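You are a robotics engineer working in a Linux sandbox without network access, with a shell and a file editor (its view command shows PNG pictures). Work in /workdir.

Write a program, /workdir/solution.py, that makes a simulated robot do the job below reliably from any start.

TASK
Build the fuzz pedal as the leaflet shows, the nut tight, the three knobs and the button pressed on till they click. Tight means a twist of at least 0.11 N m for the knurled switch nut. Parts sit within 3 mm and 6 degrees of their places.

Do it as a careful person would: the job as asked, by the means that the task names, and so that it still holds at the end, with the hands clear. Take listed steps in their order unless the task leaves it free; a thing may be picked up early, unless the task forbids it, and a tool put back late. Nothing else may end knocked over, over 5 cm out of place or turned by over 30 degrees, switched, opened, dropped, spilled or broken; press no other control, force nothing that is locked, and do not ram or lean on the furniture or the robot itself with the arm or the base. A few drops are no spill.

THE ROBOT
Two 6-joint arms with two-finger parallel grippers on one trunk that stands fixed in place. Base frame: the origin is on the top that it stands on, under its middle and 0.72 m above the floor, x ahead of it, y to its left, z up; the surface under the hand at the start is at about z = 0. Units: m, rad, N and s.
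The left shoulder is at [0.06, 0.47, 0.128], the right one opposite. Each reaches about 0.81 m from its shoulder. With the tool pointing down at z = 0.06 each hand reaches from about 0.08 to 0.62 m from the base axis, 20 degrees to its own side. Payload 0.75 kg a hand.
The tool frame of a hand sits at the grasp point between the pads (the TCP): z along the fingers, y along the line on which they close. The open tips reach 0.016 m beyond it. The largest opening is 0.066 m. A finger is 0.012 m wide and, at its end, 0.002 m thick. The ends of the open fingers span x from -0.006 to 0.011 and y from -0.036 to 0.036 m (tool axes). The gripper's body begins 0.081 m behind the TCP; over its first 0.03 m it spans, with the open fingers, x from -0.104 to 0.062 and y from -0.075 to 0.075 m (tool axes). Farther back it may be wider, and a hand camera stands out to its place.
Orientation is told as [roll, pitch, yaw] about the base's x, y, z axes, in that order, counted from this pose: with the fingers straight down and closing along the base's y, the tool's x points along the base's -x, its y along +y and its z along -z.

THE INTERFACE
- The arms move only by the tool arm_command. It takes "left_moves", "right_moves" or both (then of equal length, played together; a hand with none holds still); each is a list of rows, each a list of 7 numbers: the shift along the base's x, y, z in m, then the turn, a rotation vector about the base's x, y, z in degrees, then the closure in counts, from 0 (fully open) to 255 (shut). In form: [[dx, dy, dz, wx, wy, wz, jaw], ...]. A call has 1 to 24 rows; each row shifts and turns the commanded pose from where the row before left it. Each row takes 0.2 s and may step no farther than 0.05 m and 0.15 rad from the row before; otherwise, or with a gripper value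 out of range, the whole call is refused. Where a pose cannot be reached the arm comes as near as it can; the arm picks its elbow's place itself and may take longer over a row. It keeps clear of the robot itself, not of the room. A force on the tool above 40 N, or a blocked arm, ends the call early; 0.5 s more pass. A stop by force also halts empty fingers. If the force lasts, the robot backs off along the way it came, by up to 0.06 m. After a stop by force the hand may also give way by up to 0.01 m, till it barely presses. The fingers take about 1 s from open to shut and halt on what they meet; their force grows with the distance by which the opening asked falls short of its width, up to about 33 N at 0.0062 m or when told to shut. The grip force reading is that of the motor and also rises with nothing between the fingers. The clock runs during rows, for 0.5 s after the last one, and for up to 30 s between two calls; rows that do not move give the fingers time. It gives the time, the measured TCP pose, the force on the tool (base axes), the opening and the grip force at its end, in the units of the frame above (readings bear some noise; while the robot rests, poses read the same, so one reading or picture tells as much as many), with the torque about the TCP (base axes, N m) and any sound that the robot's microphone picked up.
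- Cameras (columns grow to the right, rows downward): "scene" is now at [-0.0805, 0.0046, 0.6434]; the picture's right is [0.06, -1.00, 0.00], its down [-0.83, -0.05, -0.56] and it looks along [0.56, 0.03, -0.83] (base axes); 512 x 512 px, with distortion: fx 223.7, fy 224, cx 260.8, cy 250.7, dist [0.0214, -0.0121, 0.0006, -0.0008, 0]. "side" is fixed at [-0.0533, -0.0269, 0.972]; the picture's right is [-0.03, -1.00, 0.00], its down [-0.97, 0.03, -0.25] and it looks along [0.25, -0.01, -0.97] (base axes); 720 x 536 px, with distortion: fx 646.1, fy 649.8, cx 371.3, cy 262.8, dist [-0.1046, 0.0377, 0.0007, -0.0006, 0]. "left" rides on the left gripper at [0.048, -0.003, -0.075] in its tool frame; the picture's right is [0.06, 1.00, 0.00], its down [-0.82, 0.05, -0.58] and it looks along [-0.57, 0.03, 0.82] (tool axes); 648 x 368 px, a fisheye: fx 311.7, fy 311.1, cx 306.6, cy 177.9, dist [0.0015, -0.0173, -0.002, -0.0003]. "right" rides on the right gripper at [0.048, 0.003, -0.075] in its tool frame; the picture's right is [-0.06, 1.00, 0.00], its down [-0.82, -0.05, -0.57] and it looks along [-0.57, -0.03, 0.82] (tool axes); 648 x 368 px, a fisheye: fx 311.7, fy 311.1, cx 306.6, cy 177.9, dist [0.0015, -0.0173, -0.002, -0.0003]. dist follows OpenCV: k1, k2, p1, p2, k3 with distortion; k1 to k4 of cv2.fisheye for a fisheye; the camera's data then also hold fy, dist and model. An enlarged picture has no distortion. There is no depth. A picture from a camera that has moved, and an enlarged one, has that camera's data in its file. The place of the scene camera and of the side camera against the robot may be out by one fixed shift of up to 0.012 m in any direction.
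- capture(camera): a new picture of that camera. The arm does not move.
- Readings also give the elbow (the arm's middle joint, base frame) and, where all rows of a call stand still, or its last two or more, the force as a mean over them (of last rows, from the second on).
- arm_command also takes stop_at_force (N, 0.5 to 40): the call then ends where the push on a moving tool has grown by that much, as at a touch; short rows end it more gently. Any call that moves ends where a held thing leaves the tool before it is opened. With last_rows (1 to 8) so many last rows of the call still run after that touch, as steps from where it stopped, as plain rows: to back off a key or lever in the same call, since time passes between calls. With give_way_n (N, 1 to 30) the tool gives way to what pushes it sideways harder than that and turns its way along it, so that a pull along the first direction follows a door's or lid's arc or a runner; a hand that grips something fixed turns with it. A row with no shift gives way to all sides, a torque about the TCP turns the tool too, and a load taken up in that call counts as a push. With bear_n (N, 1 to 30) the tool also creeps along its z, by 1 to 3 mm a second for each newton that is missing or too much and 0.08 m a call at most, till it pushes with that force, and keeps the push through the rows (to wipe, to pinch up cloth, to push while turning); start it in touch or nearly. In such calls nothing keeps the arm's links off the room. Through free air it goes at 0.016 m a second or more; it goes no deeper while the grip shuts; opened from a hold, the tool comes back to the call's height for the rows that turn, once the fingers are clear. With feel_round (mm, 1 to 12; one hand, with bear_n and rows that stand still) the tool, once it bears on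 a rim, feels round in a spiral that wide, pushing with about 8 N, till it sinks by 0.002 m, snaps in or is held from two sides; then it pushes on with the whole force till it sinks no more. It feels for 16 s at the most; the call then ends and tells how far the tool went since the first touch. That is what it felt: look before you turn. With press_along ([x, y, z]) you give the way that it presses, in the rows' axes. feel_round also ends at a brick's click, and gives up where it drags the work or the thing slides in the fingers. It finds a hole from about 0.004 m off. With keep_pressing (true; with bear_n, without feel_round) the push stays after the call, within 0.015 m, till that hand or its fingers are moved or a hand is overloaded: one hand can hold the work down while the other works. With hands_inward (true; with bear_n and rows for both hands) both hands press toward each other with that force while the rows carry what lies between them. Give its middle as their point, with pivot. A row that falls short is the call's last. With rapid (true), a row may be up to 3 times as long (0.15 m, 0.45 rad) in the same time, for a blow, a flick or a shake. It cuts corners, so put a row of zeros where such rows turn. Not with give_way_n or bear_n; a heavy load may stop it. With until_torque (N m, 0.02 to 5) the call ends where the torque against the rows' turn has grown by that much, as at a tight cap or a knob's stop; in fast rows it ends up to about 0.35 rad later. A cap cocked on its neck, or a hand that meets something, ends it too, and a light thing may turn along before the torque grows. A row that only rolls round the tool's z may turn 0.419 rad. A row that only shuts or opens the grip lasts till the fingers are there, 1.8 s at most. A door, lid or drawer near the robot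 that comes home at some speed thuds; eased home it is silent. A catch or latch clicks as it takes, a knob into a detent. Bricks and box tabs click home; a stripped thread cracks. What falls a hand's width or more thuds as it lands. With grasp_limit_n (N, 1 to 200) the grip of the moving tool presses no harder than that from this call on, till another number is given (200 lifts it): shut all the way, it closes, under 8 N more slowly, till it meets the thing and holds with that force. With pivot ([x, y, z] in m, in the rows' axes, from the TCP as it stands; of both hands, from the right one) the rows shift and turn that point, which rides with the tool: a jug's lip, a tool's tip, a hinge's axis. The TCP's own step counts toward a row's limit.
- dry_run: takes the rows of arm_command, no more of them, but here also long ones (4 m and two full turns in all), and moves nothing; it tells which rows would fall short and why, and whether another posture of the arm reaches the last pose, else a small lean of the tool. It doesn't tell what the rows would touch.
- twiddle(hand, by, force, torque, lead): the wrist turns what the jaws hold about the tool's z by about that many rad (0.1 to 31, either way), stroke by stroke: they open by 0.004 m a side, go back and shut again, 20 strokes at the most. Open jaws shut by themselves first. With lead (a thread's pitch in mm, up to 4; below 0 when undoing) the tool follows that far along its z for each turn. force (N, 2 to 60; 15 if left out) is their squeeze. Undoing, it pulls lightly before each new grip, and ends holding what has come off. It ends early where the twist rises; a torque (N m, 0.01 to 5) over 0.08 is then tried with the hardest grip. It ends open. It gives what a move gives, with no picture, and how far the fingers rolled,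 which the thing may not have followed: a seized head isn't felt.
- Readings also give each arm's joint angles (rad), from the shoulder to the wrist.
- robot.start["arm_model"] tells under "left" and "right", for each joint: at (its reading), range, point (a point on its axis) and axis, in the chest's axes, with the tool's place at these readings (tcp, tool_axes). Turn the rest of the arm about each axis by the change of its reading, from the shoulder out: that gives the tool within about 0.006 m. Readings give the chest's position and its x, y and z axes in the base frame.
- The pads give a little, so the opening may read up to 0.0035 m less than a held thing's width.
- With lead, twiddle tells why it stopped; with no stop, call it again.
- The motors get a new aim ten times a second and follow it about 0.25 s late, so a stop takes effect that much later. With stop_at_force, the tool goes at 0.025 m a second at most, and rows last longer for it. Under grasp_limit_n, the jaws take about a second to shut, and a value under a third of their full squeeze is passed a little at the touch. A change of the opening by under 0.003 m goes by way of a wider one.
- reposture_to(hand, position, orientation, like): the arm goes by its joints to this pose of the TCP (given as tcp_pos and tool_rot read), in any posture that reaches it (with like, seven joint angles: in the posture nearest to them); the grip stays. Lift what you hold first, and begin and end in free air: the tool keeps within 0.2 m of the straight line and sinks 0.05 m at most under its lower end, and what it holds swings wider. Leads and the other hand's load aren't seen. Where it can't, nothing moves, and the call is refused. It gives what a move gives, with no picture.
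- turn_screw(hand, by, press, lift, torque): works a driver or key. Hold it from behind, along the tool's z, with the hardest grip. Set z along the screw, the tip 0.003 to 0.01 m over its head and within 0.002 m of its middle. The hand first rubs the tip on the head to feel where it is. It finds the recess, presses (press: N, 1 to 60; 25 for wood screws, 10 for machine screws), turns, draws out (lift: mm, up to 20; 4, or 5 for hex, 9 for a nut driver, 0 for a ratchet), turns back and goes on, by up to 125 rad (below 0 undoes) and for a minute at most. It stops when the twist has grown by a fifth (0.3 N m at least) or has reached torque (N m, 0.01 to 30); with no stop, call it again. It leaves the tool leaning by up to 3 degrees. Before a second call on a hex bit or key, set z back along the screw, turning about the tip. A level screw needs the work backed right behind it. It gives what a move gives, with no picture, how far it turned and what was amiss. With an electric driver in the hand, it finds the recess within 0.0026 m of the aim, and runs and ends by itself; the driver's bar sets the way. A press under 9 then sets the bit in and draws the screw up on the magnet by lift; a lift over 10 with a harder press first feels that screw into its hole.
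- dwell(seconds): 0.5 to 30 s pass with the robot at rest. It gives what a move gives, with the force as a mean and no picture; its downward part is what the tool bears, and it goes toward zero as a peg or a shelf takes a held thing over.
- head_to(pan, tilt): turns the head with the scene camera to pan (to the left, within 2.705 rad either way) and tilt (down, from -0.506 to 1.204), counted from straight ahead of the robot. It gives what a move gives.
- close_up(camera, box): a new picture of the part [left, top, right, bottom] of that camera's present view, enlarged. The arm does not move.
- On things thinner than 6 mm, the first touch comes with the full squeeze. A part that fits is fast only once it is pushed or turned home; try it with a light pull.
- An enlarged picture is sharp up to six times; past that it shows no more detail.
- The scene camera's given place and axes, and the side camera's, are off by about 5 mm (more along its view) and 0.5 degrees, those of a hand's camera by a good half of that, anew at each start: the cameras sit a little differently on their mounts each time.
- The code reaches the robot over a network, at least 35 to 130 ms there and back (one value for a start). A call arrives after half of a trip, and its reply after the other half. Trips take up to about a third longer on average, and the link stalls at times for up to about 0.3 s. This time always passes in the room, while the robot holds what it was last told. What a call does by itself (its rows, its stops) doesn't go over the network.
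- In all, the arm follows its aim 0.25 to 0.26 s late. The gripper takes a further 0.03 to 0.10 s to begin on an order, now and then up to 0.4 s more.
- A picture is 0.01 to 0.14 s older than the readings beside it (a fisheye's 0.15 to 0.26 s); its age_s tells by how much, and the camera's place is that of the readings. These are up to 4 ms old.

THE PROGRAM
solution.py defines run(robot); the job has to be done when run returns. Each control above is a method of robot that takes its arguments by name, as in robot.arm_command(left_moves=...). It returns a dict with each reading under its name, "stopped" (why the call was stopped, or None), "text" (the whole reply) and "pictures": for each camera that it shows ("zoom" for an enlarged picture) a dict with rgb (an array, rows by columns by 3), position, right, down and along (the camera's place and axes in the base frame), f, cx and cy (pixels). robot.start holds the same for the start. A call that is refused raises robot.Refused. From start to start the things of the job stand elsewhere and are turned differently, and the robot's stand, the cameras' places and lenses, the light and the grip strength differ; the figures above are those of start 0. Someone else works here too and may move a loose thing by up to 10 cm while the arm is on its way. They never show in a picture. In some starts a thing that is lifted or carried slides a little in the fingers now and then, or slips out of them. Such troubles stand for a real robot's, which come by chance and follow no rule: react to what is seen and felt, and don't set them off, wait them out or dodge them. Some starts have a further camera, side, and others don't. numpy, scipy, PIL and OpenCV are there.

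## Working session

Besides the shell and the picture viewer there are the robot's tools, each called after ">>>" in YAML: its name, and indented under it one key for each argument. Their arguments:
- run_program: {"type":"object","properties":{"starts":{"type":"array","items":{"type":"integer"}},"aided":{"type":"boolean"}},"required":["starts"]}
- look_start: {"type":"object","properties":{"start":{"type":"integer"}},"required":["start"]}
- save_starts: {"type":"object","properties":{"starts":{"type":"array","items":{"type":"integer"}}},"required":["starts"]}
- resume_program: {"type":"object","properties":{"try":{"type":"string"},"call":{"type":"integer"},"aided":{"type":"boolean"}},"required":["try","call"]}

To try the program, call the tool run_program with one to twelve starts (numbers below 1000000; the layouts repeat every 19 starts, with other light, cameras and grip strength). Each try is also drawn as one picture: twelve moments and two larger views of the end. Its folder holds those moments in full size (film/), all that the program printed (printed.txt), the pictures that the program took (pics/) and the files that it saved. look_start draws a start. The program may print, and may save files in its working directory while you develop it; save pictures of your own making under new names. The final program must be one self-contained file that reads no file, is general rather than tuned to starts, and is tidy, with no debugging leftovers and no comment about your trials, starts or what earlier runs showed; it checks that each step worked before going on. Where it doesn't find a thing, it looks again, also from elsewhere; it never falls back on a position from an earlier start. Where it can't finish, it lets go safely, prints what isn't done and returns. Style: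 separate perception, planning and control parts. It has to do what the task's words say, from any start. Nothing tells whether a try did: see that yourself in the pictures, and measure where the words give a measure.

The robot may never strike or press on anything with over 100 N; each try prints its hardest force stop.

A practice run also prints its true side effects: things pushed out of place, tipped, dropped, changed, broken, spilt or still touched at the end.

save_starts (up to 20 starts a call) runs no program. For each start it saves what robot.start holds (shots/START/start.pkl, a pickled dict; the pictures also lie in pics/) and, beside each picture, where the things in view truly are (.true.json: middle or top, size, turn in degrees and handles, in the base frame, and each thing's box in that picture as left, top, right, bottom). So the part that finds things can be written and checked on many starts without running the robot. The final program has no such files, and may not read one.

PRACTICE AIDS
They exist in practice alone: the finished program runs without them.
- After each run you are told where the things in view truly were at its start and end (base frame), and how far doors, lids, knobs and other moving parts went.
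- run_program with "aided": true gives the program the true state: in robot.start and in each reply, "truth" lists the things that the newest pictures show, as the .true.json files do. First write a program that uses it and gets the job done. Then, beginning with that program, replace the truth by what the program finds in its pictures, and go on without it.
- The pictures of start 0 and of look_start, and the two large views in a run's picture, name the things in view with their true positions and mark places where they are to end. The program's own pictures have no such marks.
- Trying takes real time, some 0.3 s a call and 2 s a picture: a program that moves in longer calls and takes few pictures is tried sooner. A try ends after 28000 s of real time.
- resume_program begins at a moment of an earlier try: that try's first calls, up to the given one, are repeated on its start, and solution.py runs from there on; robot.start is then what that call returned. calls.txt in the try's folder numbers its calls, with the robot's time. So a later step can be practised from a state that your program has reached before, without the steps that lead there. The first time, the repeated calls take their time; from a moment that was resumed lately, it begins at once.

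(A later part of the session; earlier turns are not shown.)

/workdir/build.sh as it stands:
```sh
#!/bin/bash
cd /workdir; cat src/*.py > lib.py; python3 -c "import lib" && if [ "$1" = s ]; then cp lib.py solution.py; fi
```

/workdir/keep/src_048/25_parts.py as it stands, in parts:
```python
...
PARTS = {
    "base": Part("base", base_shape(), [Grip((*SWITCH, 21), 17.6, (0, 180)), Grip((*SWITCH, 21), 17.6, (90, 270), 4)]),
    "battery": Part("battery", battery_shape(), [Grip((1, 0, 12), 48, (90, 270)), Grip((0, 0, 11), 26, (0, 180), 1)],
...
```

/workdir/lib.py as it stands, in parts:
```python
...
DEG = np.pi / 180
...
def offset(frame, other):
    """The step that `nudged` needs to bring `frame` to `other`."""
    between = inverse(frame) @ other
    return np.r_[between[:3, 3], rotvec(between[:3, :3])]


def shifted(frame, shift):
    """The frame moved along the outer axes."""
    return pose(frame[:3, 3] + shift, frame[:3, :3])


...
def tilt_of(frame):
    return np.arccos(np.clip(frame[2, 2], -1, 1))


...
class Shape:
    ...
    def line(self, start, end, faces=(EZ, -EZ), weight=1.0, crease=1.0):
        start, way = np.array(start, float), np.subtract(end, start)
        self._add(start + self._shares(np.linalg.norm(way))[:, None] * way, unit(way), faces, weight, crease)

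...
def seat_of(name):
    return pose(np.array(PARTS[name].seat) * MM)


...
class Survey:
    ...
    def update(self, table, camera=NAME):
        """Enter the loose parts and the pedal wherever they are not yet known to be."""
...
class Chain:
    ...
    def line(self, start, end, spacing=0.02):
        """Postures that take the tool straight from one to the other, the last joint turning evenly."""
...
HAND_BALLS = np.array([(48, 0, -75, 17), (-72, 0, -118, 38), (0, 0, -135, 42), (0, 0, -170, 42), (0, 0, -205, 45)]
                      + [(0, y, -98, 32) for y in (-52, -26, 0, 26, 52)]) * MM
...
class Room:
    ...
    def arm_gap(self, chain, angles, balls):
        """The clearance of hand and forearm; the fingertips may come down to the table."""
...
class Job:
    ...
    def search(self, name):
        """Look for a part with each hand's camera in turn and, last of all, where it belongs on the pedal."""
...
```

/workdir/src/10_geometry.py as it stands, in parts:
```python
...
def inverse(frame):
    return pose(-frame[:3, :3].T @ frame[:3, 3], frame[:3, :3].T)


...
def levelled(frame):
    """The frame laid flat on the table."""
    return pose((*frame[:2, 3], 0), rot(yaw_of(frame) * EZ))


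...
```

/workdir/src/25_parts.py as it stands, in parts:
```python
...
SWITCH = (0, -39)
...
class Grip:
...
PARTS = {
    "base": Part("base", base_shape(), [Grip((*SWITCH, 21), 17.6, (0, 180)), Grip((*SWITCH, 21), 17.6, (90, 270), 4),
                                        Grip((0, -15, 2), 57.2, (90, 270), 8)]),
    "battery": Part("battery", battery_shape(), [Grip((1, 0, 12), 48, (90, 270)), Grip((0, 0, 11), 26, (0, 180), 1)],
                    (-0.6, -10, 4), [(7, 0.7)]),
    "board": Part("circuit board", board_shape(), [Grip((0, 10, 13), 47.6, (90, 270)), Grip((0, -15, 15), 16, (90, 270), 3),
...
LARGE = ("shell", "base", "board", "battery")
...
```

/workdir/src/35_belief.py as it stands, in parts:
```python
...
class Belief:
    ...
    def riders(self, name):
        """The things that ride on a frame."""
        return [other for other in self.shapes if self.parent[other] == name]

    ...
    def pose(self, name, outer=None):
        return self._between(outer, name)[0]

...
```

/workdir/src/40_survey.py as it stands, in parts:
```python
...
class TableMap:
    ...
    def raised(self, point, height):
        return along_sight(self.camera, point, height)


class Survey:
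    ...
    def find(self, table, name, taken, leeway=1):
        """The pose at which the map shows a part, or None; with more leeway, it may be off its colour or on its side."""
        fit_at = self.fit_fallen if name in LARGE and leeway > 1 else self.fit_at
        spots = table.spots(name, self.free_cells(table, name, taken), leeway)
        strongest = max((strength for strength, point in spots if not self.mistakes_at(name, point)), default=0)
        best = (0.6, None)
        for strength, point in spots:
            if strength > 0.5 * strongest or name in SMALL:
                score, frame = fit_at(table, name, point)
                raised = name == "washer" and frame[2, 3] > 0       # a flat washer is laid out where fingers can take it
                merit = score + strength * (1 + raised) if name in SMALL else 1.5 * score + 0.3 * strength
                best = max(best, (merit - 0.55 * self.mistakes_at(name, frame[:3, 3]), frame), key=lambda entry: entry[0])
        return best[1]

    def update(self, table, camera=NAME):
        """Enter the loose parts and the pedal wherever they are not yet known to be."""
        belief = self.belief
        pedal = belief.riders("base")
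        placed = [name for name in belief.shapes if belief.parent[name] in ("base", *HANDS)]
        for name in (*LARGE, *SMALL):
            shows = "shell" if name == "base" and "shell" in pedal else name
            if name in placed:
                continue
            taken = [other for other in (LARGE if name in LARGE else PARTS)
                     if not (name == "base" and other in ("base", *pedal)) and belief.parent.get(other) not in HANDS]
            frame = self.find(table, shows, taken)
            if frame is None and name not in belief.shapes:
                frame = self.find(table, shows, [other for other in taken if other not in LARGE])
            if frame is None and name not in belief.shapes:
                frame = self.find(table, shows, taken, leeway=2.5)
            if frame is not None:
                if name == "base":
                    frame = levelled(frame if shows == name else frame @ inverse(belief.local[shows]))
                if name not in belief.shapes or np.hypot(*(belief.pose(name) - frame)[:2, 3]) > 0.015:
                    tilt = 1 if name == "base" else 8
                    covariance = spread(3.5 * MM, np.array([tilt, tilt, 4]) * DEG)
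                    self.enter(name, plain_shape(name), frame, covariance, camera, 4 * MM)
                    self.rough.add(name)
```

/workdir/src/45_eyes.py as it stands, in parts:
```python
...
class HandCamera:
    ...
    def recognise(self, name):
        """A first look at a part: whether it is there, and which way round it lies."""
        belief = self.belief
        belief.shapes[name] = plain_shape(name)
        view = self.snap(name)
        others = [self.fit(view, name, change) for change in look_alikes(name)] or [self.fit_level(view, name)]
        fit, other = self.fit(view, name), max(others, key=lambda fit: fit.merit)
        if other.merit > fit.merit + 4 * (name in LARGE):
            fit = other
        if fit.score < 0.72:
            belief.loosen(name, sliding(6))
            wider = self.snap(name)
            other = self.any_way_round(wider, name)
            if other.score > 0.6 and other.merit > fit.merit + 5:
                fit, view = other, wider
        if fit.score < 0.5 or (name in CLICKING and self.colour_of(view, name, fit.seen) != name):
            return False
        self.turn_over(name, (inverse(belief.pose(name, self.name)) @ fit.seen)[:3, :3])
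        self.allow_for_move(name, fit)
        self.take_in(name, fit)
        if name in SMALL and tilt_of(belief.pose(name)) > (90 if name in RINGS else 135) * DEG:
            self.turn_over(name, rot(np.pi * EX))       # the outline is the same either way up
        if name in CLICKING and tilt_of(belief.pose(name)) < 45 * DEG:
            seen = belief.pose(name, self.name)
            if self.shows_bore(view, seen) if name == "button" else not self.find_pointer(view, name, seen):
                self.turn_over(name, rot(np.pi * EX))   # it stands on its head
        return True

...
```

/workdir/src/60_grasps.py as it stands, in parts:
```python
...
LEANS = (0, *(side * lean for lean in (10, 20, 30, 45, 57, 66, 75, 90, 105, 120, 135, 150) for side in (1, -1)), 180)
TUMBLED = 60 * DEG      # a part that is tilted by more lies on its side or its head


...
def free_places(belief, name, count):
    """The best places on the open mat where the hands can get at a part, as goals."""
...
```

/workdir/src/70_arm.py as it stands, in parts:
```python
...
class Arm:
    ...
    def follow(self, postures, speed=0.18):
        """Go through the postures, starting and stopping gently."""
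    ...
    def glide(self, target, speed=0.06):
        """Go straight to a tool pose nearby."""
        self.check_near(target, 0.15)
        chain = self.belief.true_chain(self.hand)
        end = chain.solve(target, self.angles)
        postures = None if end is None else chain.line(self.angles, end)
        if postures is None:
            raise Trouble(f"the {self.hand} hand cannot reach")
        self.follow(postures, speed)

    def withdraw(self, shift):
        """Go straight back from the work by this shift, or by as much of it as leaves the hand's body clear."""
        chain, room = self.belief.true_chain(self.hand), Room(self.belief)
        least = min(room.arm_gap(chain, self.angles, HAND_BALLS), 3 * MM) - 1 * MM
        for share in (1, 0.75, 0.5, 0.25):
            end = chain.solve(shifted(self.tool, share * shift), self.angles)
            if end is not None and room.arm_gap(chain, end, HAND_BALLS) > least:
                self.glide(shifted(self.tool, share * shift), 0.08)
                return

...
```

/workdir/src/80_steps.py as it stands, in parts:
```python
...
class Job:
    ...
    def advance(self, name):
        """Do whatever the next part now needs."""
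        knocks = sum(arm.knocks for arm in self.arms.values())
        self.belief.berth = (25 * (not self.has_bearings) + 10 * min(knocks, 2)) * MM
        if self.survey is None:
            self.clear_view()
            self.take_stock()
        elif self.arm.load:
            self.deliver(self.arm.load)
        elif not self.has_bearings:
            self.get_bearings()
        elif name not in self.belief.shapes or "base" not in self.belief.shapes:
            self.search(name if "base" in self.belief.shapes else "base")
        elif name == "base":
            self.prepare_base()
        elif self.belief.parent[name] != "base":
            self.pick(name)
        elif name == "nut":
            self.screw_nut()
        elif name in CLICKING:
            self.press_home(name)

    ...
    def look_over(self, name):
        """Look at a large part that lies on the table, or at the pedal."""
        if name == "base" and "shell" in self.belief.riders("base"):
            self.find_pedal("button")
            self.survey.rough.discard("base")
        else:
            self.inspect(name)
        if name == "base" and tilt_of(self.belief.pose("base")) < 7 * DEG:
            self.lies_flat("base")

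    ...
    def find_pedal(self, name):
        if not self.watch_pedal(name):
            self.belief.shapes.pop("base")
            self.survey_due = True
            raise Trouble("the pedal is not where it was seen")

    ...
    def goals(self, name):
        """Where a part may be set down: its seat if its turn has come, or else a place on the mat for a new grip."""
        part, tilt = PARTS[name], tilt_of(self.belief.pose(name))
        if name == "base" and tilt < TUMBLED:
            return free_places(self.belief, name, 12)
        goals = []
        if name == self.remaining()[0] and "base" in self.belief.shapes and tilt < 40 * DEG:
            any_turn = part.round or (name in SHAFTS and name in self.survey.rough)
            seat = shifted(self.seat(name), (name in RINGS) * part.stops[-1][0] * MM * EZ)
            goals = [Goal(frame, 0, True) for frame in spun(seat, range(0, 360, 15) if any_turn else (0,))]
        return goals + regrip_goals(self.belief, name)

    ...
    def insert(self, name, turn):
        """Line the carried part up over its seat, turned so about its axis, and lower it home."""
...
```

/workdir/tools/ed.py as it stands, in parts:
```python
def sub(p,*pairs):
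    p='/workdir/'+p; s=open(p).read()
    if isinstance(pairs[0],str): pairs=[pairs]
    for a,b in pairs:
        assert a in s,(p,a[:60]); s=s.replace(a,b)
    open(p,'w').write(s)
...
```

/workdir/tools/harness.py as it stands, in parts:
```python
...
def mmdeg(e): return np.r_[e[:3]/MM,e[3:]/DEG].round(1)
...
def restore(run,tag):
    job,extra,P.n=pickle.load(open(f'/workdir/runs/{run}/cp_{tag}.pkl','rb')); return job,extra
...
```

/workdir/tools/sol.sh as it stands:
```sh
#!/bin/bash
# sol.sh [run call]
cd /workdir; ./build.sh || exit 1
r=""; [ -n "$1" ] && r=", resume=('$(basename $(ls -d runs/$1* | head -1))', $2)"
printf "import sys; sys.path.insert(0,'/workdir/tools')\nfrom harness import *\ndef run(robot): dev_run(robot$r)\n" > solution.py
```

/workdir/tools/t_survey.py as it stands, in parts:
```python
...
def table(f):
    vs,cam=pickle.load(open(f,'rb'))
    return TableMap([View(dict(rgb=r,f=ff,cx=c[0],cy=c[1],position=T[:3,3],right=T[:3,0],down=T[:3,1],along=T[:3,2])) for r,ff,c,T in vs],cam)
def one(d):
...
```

```bash
cd /workdir && cat tools/ed.py && python3 - <<'E'
import glob,re
import numpy as np
D={}
for f in sorted(glob.glob('runs/04[345]_*/log.txt')):
    L=open(f,errors='ignore').read().split('\n')
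    for i,l in enumerate(L):
        m=re.search(r'>> recognise (base|battery|board|shell)',l)
        if m:
            fits=[re.search(r'fit \w+ ([\d.]+) (\d+)',x) for x in L[i+1:i+4]]
            fits=[x for x in fits if x][:2]
            if len(fits)==2:
                me=[float(x[2])*(1.8-.8/max(float(x[1]),1e-6)) for x in fits]
                D.setdefault(m[1],[]).append(round(me[1]-me[0]))
for k,v in D.items(): print(k,sorted(v))
E
sed -n 150,254p src/25_parts.py
```

```text
def sub(p,*pairs):
    p='/workdir/'+p; s=open(p).read()
    if isinstance(pairs[0],str): pairs=[pairs]
    for a,b in pairs:
        assert a in s,(p,a[:60]); s=s.replace(a,b)
    open(p,'w').write(s)
def between(p,a,b,new):
    p='/workdir/'+p; s=open(p).read(); i=s.index(a); j=s.index(b,i) if b else len(s); open(p,'w').write(s[:i]+new+s[j:])
battery [-5, 21, 26, 33, 36, 42, 48, 49, 51, 52, 52, 54, 55, 57, 58, 61, 63, 63, 66, 67, 71]
base [183, 192, 213, 215, 235, 236, 240, 252, 256, 256, 259, 273, 282, 282, 283, 284, 288, 290, 290, 300, 301, 301, 304, 308, 316, 318, 319, 327, 329, 346, 367, 368]
board [-30, -25, 245, 246, 249, 259, 260, 264, 265, 265, 276, 276, 279, 282, 287, 287, 291, 300, 303, 311]
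shell [-7, 41, 45, 46, 47, 47, 50, 51, 51, 52, 53, 53, 72, 72, 76, 80, 84, 86, 87, 87, 94]
    cost: float = 0.0           # how much less good it is than the best grip


@dataclass
class Part:
    label: str
    shape: Shape
    grips: list
    seat: tuple = (0, 0, 0)     # its place on the base (mm)
    stops: list = ()            # just above each thing that guides it: height over its seat and aim's tolerance (mm)
    round: bool = False         # whether every turn about its axis looks and fits the same


def knob_part(colour):
    return Part(colour + " knob", knob_shape(), [Grip((0, 0, 9.5), 17)], (*SHAFTS[colour], 34), [(14, 1)])


PARTS = {
    "base": Part("base", base_shape(), [Grip((*SWITCH, 21), 17.6, (0, 180)), Grip((*SWITCH, 21), 17.6, (90, 270), 4),
                                        Grip((0, -15, 2), 57.2, (90, 270), 8)]),
    "battery": Part("battery", battery_shape(), [Grip((1, 0, 12), 48, (90, 270)), Grip((0, 0, 11), 26, (0, 180), 1)],
                    (-0.6, -10, 4), [(7, 0.7)]),
    "board": Part("circuit board", board_shape(), [Grip((0, 10, 13), 47.6, (90, 270)), Grip((0, -15, 15), 16, (90, 270), 3),
                                                   *(Grip((x, 10, 14), 16, (0, 180), 8) for x in (-16, 16))],
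                  (0, 30, 10), [(14, 0.8)]),
    "shell": Part("shell", shell_shape(), [Grip((0, -28, 19), 58, (90, 270)), Grip((0, 0, 19), 58, (90, 270), 2),
                                           Grip((0, 28, 19), 58, (90, 270), 4)],
                  (0, 0, 4), [(31, 1.2), (18.5, 0.8)]),
    "washer": Part("washer", ring_shape(10.45, 6.5, 2.5), [Grip((0, 0, 2), 21), Grip((0, 0, 4.2), 21, cost=2)],
                   (*SWITCH, 33), [(29, 1.2), (13, 0.45)], True),
    "nut": Part("nut", ring_shape(10.5, 6.4, 8), [Grip((0, 0, 6.5), 21)], (*SWITCH, 35.5),
                [(26.5, 1.2), (10.5, 0.45)], True),
    "red": knob_part("red"),
    "cream": knob_part("cream"),
    "blue": knob_part("blue"),
    "button": Part("button", button_shape(), [Grip((0, 0, 7), 24)], (*SWITCH, 50), [(12, 1)], True),
}
LARGE = ("shell", "base", "board", "battery")
SMALL = ("button", "red", "blue", "washer", "cream", "nut")
RINGS = ("washer", "nut")       # they are let go at their last stop and slide down the bush
CLICKING = (*SHAFTS, "button")
PLAIN_KNOB = knob_shape(pointer=False)
BARE_SHAFTS = shafts_shape(Shape(1.3))


def plain_shape(name):
    """A part's shape without what would tell how a knob is turned."""
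    return PLAIN_KNOB if name in SHAFTS else PARTS[name].shape


def seat_of(name):
    return pose(np.array(PARTS[name].seat) * MM)


def about_middle(name, turn):
    middle = plain_shape(name).middle()
    return pose(middle - turn @ middle, turn)


def look_alikes(name):
    """The half turns after which a large part has much the same outline."""
    axes = (EZ, EX, EY) if name in ("battery", "shell") else (EZ,) if name in LARGE else ()
    return [about_middle(name, rot(np.pi * axis)) for axis in axes]


def swung(tool, frame):
    """The poses that a held part takes when it swings round the line between the pads."""
    pads = tool @ pose(PADS)
    return [pads @ pose(rotation=rot(swing * DEG * EY)) @ inverse(pads) @ frame for swing in range(-80, 81, 8)]


def turned_about_switch(frame):
    """The poses that the shell takes when the pedal turns along with the nut, and the one end for end."""
    switch = pose((*np.multiply(SWITCH, MM), 0))
    return [turned @ inverse(switch) for turned in spun(frame @ switch, range(-120, 25, 6))] + spun(frame, [180])


def cocked(base):
    """The poses of a ring that hangs askew on the end of the switch's bush."""
    top = base @ pose(np.array([*SWITCH, 43.5]) * MM)
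    return [turned @ pose((0, 0.005, 0), rot(tilt * DEG * EX)) @ pose((0, -0.0065, 0))
            for turned in spun(top, range(0, 360, 30)) for tilt in (0, 18, 35)]


def laid(name, up):
    """A part's pose on a level floor with this direction of it upward, its middle over the origin and its top toward x."""
    shape, ahead = PARTS[name].shape, EZ if abs(up[2]) < 0.99 else EY
    left = unit(np.cross(up, ahead))
    frame = pose(rotation=np.array([np.cross(left, up), left, up]))
    return shifted(frame, -np.r_[apply(frame, shape.middle())[:2], apply(frame, np.vstack(shape.pieces))[:, 2].min()])


@functools.lru_cache
def resting_poses(name):
    """The poses in which a part can lie on a level floor; the upright one comes first."""
    shape, ups = PARTS[name].shape, [EZ, EY, -EZ] if name in SMALL else [EZ]
    faces = ConvexHull(np.vstack(shape.pieces)).equations
    weight = np.r_[shape.middle() * (1, 1, 0.6), 1]       # roughly where its weight sits
    for face in faces[np.argsort(-faces @ weight)] if name in LARGE else ():
        overhang = (faces @ (weight - face @ weight * np.r_[face[:3], 0])).max()
        if overhang < 0.1 * MM and (np.array(ups) @ -face[:3]).max() < np.cos(22 * DEG):
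            ups.append(-face[:3])
    return [laid(name, up) for up in ups]
```

```bash
cd /workdir && python3 - <<'E'
import sys; sys.path.insert(0,'tools')
from ed import *
sub('src/45_eyes.py',"fit.merit + 4 * (name in LARGE)","fit.merit + 10 * (name in LARGE)")
sub('src/25_parts.py',
 ('''Grip((*SWITCH, 21), 17.6, (90, 270), 4),
                                        Grip((0, -15, 2), 57.2, (90, 270), 8)]),''','''Grip((*SWITCH, 21), 17.6, (90, 270), 4)]),'''),
 ('''    """The poses in which a part can lie on a level floor; the upright one comes first."""''',
  '''    """The poses in which a part may lie on a level floor; the upright one comes first, and is the flat base's only one."""'''),
 ('''if name in LARGE else ():
        overhang''','''if name in LARGE and name != "base" else ():
        overhang'''))
sub('src/80_steps.py',
 ('''        part, tilt = PARTS[name], tilt_of(self.belief.pose(name))
        if name == "base" and tilt < TUMBLED:
            return free_places(self.belief, name, 12)
        goals = []
''','''        if name == "base":
            return free_places(self.belief, name, 12)
        part, tilt, goals = PARTS[name], tilt_of(self.belief.pose(name)), []
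'''),
 ('''        if name == "base" and "shell" in self.belief.riders("base"):
            self.find_pedal("button")
''','''        if name == "base" and "board" in self.belief.riders("base"):
            self.find_pedal("shell")
'''))
sub('src/40_survey.py',
 ('''shows = "shell" if name == "base" and "shell" in pedal else name''',
  '''shows = next((cover for cover in ("shell", "board") if name == "base" and cover in pedal), name)'''),
 ('''        fit_at = self.fit_fallen if name in LARGE and leeway > 1 else self.fit_at
''','''        may_have_fallen = leeway > 1 or (name in self.belief.parent and tilt_of(self.belief.pose(name)) > TUMBLED)
        fit_at = self.fit_fallen if name in LARGE and may_have_fallen else self.fit_at
'''))
sub('src/60_grasps.py','''TUMBLED = 60 * DEG      # a part that is tilted by more lies on its side or its head
''','')
sub('src/25_parts.py','''PLAIN_KNOB = knob_shape''','''TUMBLED = 60 * DEG              # a part that is tilted by more lies on its side or its head
PLAIN_KNOB = knob_shape''')
sub('src/70_arm.py','''            if end is not None and room.arm_gap(chain, end, HAND_BALLS) > least:
                self.glide(shifted(self.tool, share * shift), 0.08)
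''','''            postures = None if end is None else chain.line(self.angles, end)
            if postures is not None and room.arm_gap(chain, end, HAND_BALLS) > least:
                self.follow(postures, 0.08)
''')
E
./build.sh; cat src/35_belief.py | sed -n 1,121p; cat tools/t_survey.py
```

```text
# ======================================================================================
# Perception: one joint estimate of where hands, cameras and things truly are
# ======================================================================================

class Belief:
    """A Kalman filter over a tree of frames whose root, None, is the robot's base frame.

    A hand hangs on its arm's read joint angles plus two unknown errors for each joint: a lasting
    bias, and a play that changes whenever the joint turns.
    """

    BIAS = np.array([15, 20, 20, 40, 40, 40]) * 1e-3
    PLAY = np.array([1.2, 1.5, 2.0, 4.0, 4.0, 4.0]) * 1e-3

    def __init__(self):
        self.parent, self.local, self.block = {}, {}, {}
        self.shapes, self.chains, self.angles = {}, {}, {}
        self.covariance = np.zeros((0, 0))
        self.berth = 0.0        # further room to leave round the microphone and the leaflets

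    def add_arm(self, hand, chain, angles):
        self.chains[hand], self.angles[hand] = chain, angles
        self.place(hand + " bias", None, np.zeros(6), np.diag(self.BIAS ** 2))
        self.place(hand + " play", None, np.zeros(6), np.diag(self.PLAY ** 2))
        self.place(hand, None, pose(), spread(0.5 * MM, 0.15 * DEG))

    def place(self, name, parent, local, covariance):
        """Set a frame anew, forgetting what was known of it."""
        if name not in self.block:
            self.block[name] = slice(len(self.covariance), len(self.covariance) + 6)
            self.covariance = block_diag(self.covariance, covariance)
        block = self.block[name]
        self.covariance[block, :] = self.covariance[:, block] = 0
        self.covariance[block, block] = covariance
        self.parent[name], self.local[name] = parent, local

    def loosen(self, name, covariance):
        self.covariance[self.block[name], self.block[name]] += covariance

    def attach(self, name, parent):
        """Let a frame ride on another one from now on."""
        local, slopes = self._between(parent, name)
        change = np.eye(len(self.covariance))
        change[self.block[name]] = slopes
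        self.covariance = change @ self.covariance @ change.T
        self.parent[name], self.local[name] = parent, local

    def restate(self, name, change):
        """Replace a frame by one that is fixed to it, as when a part turns out to lie the other way round."""
        block, slopes = self.block[name], carried_over(change)
        self.local[name] = self.local[name] @ change
        self.covariance[block, :] = slopes @ self.covariance[block, :]
        self.covariance[:, block] = self.covariance[:, block] @ slopes.T

    def riders(self, name):
        """The things that ride on a frame."""
        return [other for other in self.shapes if self.parent[other] == name]

    def goes_with_hand(self, name):
        return name is not None and (name in HANDS or self.goes_with_hand(self.parent[name]))

    def arm_moved(self, hand, angles):
        kept = np.exp(-np.abs(angles - self.angles[hand]) / 0.04 - 0.02)
        block = self.block[hand + " play"]
        self.covariance[block, :] *= kept[:, None]
        self.covariance[:, block] *= kept
        self.covariance[block, block] += np.diag((1 - kept ** 2) * self.PLAY ** 2)
        self.local[hand + " play"] *= kept
        self.angles[hand] = angles

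    def true_chain(self, hand):
        """The arm's kinematics from read joint angles to where the fingers truly are."""
        chain = copy.copy(self.chains[hand])
        chain.zero = chain.zero - self.local[hand + " bias"] - self.local[hand + " play"]
        chain.tool = chain.tool @ self.local[hand]
        return chain

    def _frame(self, name):
        slopes = np.zeros((6, len(self.covariance)))
        if name is None:
            return pose(), slopes
        if name in self.chains:
            frame, by_joint = self.true_chain(name).jacobian(self.angles[name])
            slopes[:, self.block[name + " bias"]] = slopes[:, self.block[name + " play"]] = by_joint
        else:
            above, slopes = self._frame(self.parent[name])
            frame, slopes = above @ self.local[name], carried_over(self.local[name]) @ slopes
        slopes[:, self.block[name]] += np.eye(6)
        return frame, slopes

    def _between(self, outer, name):
        (first, first_slopes), (second, second_slopes) = self._frame(outer), self._frame(name)
        between = inverse(first) @ second
        return between, second_slopes - carried_over(between) @ first_slopes

    def pose(self, name, outer=None):
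        return self._between(outer, name)[0]

    def doubt(self, name, outer=None):
        slopes = self._between(outer, name)[1]
        return slopes @ self.covariance @ slopes.T

    def observe(self, name, outer, measured, information):
        """Take in a measurement of one frame's pose in another; it may leave directions open."""
        start, change = dict(self.local), np.zeros(len(self.covariance))
        for _ in range(3):
            between, slopes = self._between(outer, name)
            reach = self.covariance @ slopes.T
            gain = reach @ np.linalg.solve(np.eye(6) + information @ slopes @ reach, information)
            change = gain @ (offset(between, measured) + slopes @ change)
            for key, block in self.block.items():
                self.local[key] = start[key] + change[block] if start[key].ndim == 1 else nudged(start[key], change[block])
        self.covariance -= gain @ reach.T
        self.covariance = (self.covariance + self.covariance.T) / 2

    def observe_height(self, name, frame, doubt):
        """Take in that a thing lies as high as this pose does."""
        upward = np.r_[frame[2, :3], 0, 0, 0]
        self.observe(name, None, frame, np.outer(upward, upward) / doubt ** 2)


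import sys,re; sys.path.insert(0,'/workdir/tools')
from off import *
from multiprocessing import Pool
def table(f):
    vs,cam=pickle.load(open(f,'rb'))
    return TableMap([View(dict(rgb=r,f=ff,cx=c[0],cy=c[1],position=T[:3,3],right=T[:3,0],down=T[:3,1],along=T[:3,2])) for r,ff,c,T in vs],cam)
def one(d):
    cv2.setNumThreads(1); run=os.path.basename(d)
    maps=sorted(int(f[4:-4]) for f in os.listdir(d) if f.startswith('map_'))
    if not maps or not os.path.exists(f'{d}/cp_{maps[0]}.pkl'): return run+' -'
    job=restore(run,maps[0])[0]; B=job.belief; old={n:B.pose(n) for n in PARTS if n in B.shapes}
    for n in PARTS: B.shapes.pop(n,None)
    t=time.process_time(); job.survey.update(table(f'{d}/map_{maps[0]}.pkl')); bad=[]
    for n in PARTS:
        if (n in B.shapes)!=(n in old): bad.append(f'{n} {"new" if n in B.shapes else "LOST"}')
        elif n in old:
            e=mmdeg(offset(old[n],B.pose(n)))
            if np.abs(e).max()>4: bad.append(f'{n} {e} tilt {tilt_of(old[n])/DEG:.0f}->{tilt_of(B.pose(n))/DEG:.0f}')
    return f'{run} {time.process_time()-t:.0f}s {bad}'
if __name__=='__main__':
    with Pool(2) as p:
        for l in p.imap(one,sorted(sum((glob.glob(f'/workdir/runs/{r}*') for r in sys.argv[1:]),[]))): print(l)
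```

```bash
cd /workdir && python3 - <<'E'
import sys; sys.path.insert(0,'tools')
from ed import *
sub('src/40_survey.py',
 ('''                if name == "base":
                    frame = levelled(frame if shows == name else frame @ inverse(belief.local[shows]))
''','''                if name == "base":
                    seat = seat_of(shows)
                    frame = levelled(pose(table.raised(frame[:3, 3], seat[2, 3]), frame[:3, :3]) @ inverse(seat))
'''))
E
./build.sh; grep -n "def levelled" -A4 src/10_geometry.py; cat tools/off.py; for d in runs/050_* runs/049_*; do echo $d $(ls $d | grep map_ | tr '\n' ' ' ) ; grep -a "== seat board" $d/log.txt | cut -c1-30; done
```

```text
74:def levelled(frame):
75-    """The frame laid flat on the table."""
76-    return pose((*frame[:2, 3], 0), rot(yaw_of(frame) * EZ))
77-
78-
"""Offline access to checkpoints."""
import sys,os,tempfile; sys.path.insert(0,'/workdir/tools'); os.chdir(tempfile.mkdtemp())
from harness import *
import glob
Shape.rounding=np.zeros(0)
def cp(run,n):
    run=os.path.basename(glob.glob(f'/workdir/runs/{run}*')[0]); return restore(run,n)[0]
import json
def pic(run,n):
    d=glob.glob(f'/workdir/runs/{run}*')[0]
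    k=sum('close_up' in l for l in open(d+'/calls.txt').read().split('\n')[:n])
    f=sorted(glob.glob(d+'/pics/*_zoom.json'),key=lambda p:int(os.path.basename(p).split('_')[0]))[k-1]; j=json.load(open(f)); j['rgb']=cv2.imread(f[:-4]+'png')[...,::-1].copy(); return View(j)
def stand(job,view):
    """put the nearer arm where the view was taken"""
    B=job.belief; best=None
    for h,a in job.arms.items():
        T=view.frame@inverse(a.camera.mount); q=a.chain.posture(T)
        if q is None: continue
        yield h,q
runs/050_start57 map_105.pkl map_125.pkl map_140.pkl map_157.pkl map_19.pkl map_36.pkl map_68.pkl
[290] == seat board clicked Fa
runs/050_start59 map_20.pkl map_37.pkl map_424.pkl map_547.pkl map_587.pkl map_611.pkl map_626.pkl
[523] == seat board clicked Fa
runs/050_start61 map_21.pkl map_37.pkl map_914.pkl
[825] == seat board clicked Fa
runs/050_start62 map_186.pkl map_20.pkl map_337.pkl map_36.pkl
[256] == seat board clicked Fa
runs/050_start64 map_108.pkl map_129.pkl map_20.pkl map_36.pkl map_404.pkl
[308] == seat board clicked Fa
runs/050_start66 map_131.pkl map_21.pkl map_37.pkl
[260] == seat board clicked Fa
runs/050_start68 map_20.pkl map_310.pkl map_328.pkl map_349.pkl map_367.pkl map_38.pkl map_384.pkl map_395.pkl map_413.pkl map_428.pkl
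[244] == seat board clicked Fa
runs/050_start71 map_130.pkl map_19.pkl map_35.pkl map_364.pkl
[455] == seat board clicked Fa
runs/049_start57 map_19.pkl map_269.pkl map_283.pkl map_300.pkl map_315.pkl map_36.pkl map_361.pkl map_82.pkl
runs/049_start58 map_133.pkl map_20.pkl map_244.pkl map_272.pkl map_36.pkl
[373] == seat board clicked Fa
[406] == seat board clicked Fa
runs/049_start59 map_106.pkl map_124.pkl map_138.pkl map_153.pkl map_169.pkl map_20.pkl map_37.pkl map_91.pkl
runs/049_start61 map_116.pkl map_130.pkl map_145.pkl map_21.pkl map_37.pkl map_85.pkl map_99.pkl
runs/049_start62 map_113.pkl map_127.pkl map_142.pkl map_20.pkl map_36.pkl map_82.pkl map_96.pkl
runs/049_start64 map_122.pkl map_171.pkl map_186.pkl map_20.pkl map_204.pkl map_218.pkl map_234.pkl map_36.pkl map_82.pkl
runs/049_start66 map_116.pkl map_130.pkl map_145.pkl map_21.pkl map_37.pkl map_85.pkl map_99.pkl
runs/049_start68 map_113.pkl map_127.pkl map_141.pkl map_20.pkl map_39.pkl map_82.pkl map_96.pkl
```

```bash
cd /workdir && cat > tools/t_ped.py <<'E'
import sys,re; sys.path.insert(0,'/workdir/tools')
from t_survey import *
def one2(a):
    d,m=a; cv2.setNumThreads(1); run=os.path.basename(d)
    cps=sorted(int(f[3:-4]) for f in os.listdir(d) if f.startswith('cp_') and f[3:-4].isdigit())
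    c=[k for k in cps if k<=m][-1]
    try: job=restore(run,c)[0]
    except Exception as e: return None
    B=job.belief
    if 'base' not in B.shapes or 'board' not in B.riders('base'): return None
    old=B.pose('base'); B.shapes.pop('base'); job.survey.mistaken=[]
    job.survey.update(table(f'{d}/map_{m}.pkl'))
    return f"{run} {m} cp{c} {B.riders('base')} "+(str(mmdeg(offset(old,B.pose('base')))) if 'base' in B.shapes else 'LOST')
if __name__=='__main__':
    A=[(d,int(f[4:-4])) for r in sys.argv[1:] for d in sorted(glob.glob(f'/workdir/runs/{r}*')) for f in sorted(os.listdir(d)) if f.startswith('map_') and int(f[4:-4])>150]
    with Pool(2) as p:
        for l in p.imap(one2,A):
            if l: print(l,flush=True)
E
timeout 550 python3 tools/t_ped.py 050 045 044
```

```text
050_start59 547 cp547 ['battery', 'switch', 'board'] [ 0.9  0.  -0.3 -0.   0.2  0. ]
050_start59 587 cp587 ['battery', 'switch', 'board'] [ 0.8  0.2 -0.3 -0.   0.2  0. ]
050_start59 611 cp611 ['battery', 'switch', 'board'] [ 0.3  0.1 -0.   0.  -0.   0.5]
050_start59 626 cp626 ['battery', 'switch', 'board'] [ 1.8  2.6  0.   0.   0.  -0.4]
050_start61 914 cp914 ['board', 'battery', 'switch'] [ 4.5  1.6 -0.3 -0.1 -0.  -0.5]
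050_start62 337 cp337 ['battery', 'switch', 'board'] [-1.2  1.3 -0.1  0.  -0.   0.7]
050_start64 404 cp404 ['board', 'switch', 'battery'] [ 0.2 -2.1 -0.2  0.   0.1 -0.6]
050_start68 310 cp310 ['board', 'battery', 'switch'] [ 2.6  0.4 -0.2 -0.1  0.   0.9]
050_start68 328 cp328 ['board', 'battery', 'switch'] [ 2.6  0.5 -0.2 -0.1  0.   1. ]
050_start68 349 cp349 ['board', 'battery', 'switch'] [-0.3 -0.8  0.   0.  -0.  -0.7]
050_start68 367 cp367 ['board', 'battery', 'switch'] [444.2 336.5   0.   -0.    0.   31.2]
050_start68 384 cp367 ['board', 'battery', 'switch'] [449.8 331.2   0.   -0.    0.   31.2]
050_start68 395 cp395 ['board', 'battery', 'switch'] [448.1 334.    0.   -0.    0.   30.6]
050_start68 413 cp413 ['board', 'battery', 'switch'] [306.6 414.1   9.9 152.   91.2  -6.7]
050_start68 428 cp428 ['board', 'battery', 'switch'] [445.2 331.6   0.   -0.    0.   30.4]
045_start58 160 cp160 ['board', 'battery', 'switch'] [ 0.7  4.4 -0.2 -0.1 -0.  -0.4]
045_start66 321 cp321 ['shell', 'board', 'washer', 'switch', 'battery'] [-0.3  1.9 -0.1 -0.1 -0.   1.2]
045_start75 201 cp201 ['board', 'battery', 'switch'] [-2.   1.2  0.   0.1  0.   0.1]
045_start87 155 cp155 ['board', 'battery', 'switch'] [-1.9  1.  -0.2 -0.1 -0.   0.2]
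044_start54 197 cp197 ['battery', 'switch', 'board'] [-0.9  0.2 -0.1 -0.  -0.  -0.6]
044_start54 660 cp660 ['battery', 'red', 'blue', 'washer', 'cream', 'nut', 'switch', 'board', 'shell'] [ 0.7 -1.4 -0.2 -0.  -0.1 -0.8]
044_start71 667 cp667 ['shell', 'board', 'battery', 'red', 'blue', 'washer', 'cream', 'nut', 'switch'] [-0.9  0.4 -0.2  0.3  0.7  0.3]
044_start71 669 cp667 ['shell', 'board', 'battery', 'red', 'blue', 'washer', 'cream', 'nut', 'switch'] LOST
044_start71 671 cp667 ['shell', 'board', 'battery', 'red', 'blue', 'washer', 'cream', 'nut', 'switch'] LOST
044_start71 673 cp667 ['shell', 'board', 'battery', 'red', 'blue', 'washer', 'cream', 'nut', 'switch'] LOST
044_start71 675 cp667 ['shell', 'board', 'battery', 'red', 'blue', 'washer', 'cream', 'nut', 'switch'] LOST
044_start71 679 cp667 ['shell', 'board', 'battery', 'red', 'blue', 'washer', 'cream', 'nut', 'switch'] LOST
044_start71 681 cp667 ['shell', 'board', 'battery', 'red', 'blue', 'washer', 'cream', 'nut', 'switch'] LOST
044_start71 683 cp667 ['shell', 'board', 'battery', 'red', 'blue', 'washer', 'cream', 'nut', 'switch'] LOST
044_start71 685 cp667 ['shell', 'board', 'battery', 'red', 'blue', 'washer', 'cream', 'nut', 'switch'] LOST
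044_start71 687 cp667 ['shell', 'board', 'battery', 'red', 'blue', 'washer', 'cream', 'nut', 'switch'] LOST
044_start71 699 cp699 ['shell', 'board', 'battery', 'red', 'blue', 'washer', 'cream', 'nut', 'switch'] [-1.   0.3 -0.2  0.3  0.7  0.4]
044_start71 717 cp717 ['shell', 'board', 'battery', 'red', 'blue', 'washer', 'cream', 'nut', 'switch'] [  0.8   1.   -0.    0.    0.  179.4]
044_start71 733 cp733 ['shell', 'board', 'battery', 'red', 'blue', 'washer', 'cream', 'nut', 'switch'] [ 1.6 -1.4  0.   0.   0.  -2.6]
044_start71 778 cp778 ['shell', 'board', 'battery', 'red', 'blue', 'washer', 'cream', 'nut', 'switch'] [ 3.2  0.2  0.1 -0.   0.2 -1.7]
044_start71 792 cp792 ['shell', 'board', 'battery', 'red', 'blue', 'washer', 'cream', 'nut', 'switch'] [  4.9   1.7   0.    0.4   0.  178.6]
044_start71 810 cp810 ['shell', 'board', 'battery', 'red', 'blue', 'washer', 'cream', 'nut', 'switch'] [ 0.9 -1.3 -0.  -0.  -0.  -1.4]
044_start71 827 cp827 ['shell', 'board', 'battery', 'red', 'blue', 'washer', 'cream', 'nut', 'switch'] [ 0.9 -1.1  0.  -0.   0.  -5. ]
```

```bash
cd /workdir && tools/sol.sh && cat solution.py && df -h /workdir | tail -1
```

```text
import sys; sys.path.insert(0,'/workdir/tools')
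from harness import *
def run(robot): dev_run(robot)
/dev/vda        252G   11G   71G  14% /
```

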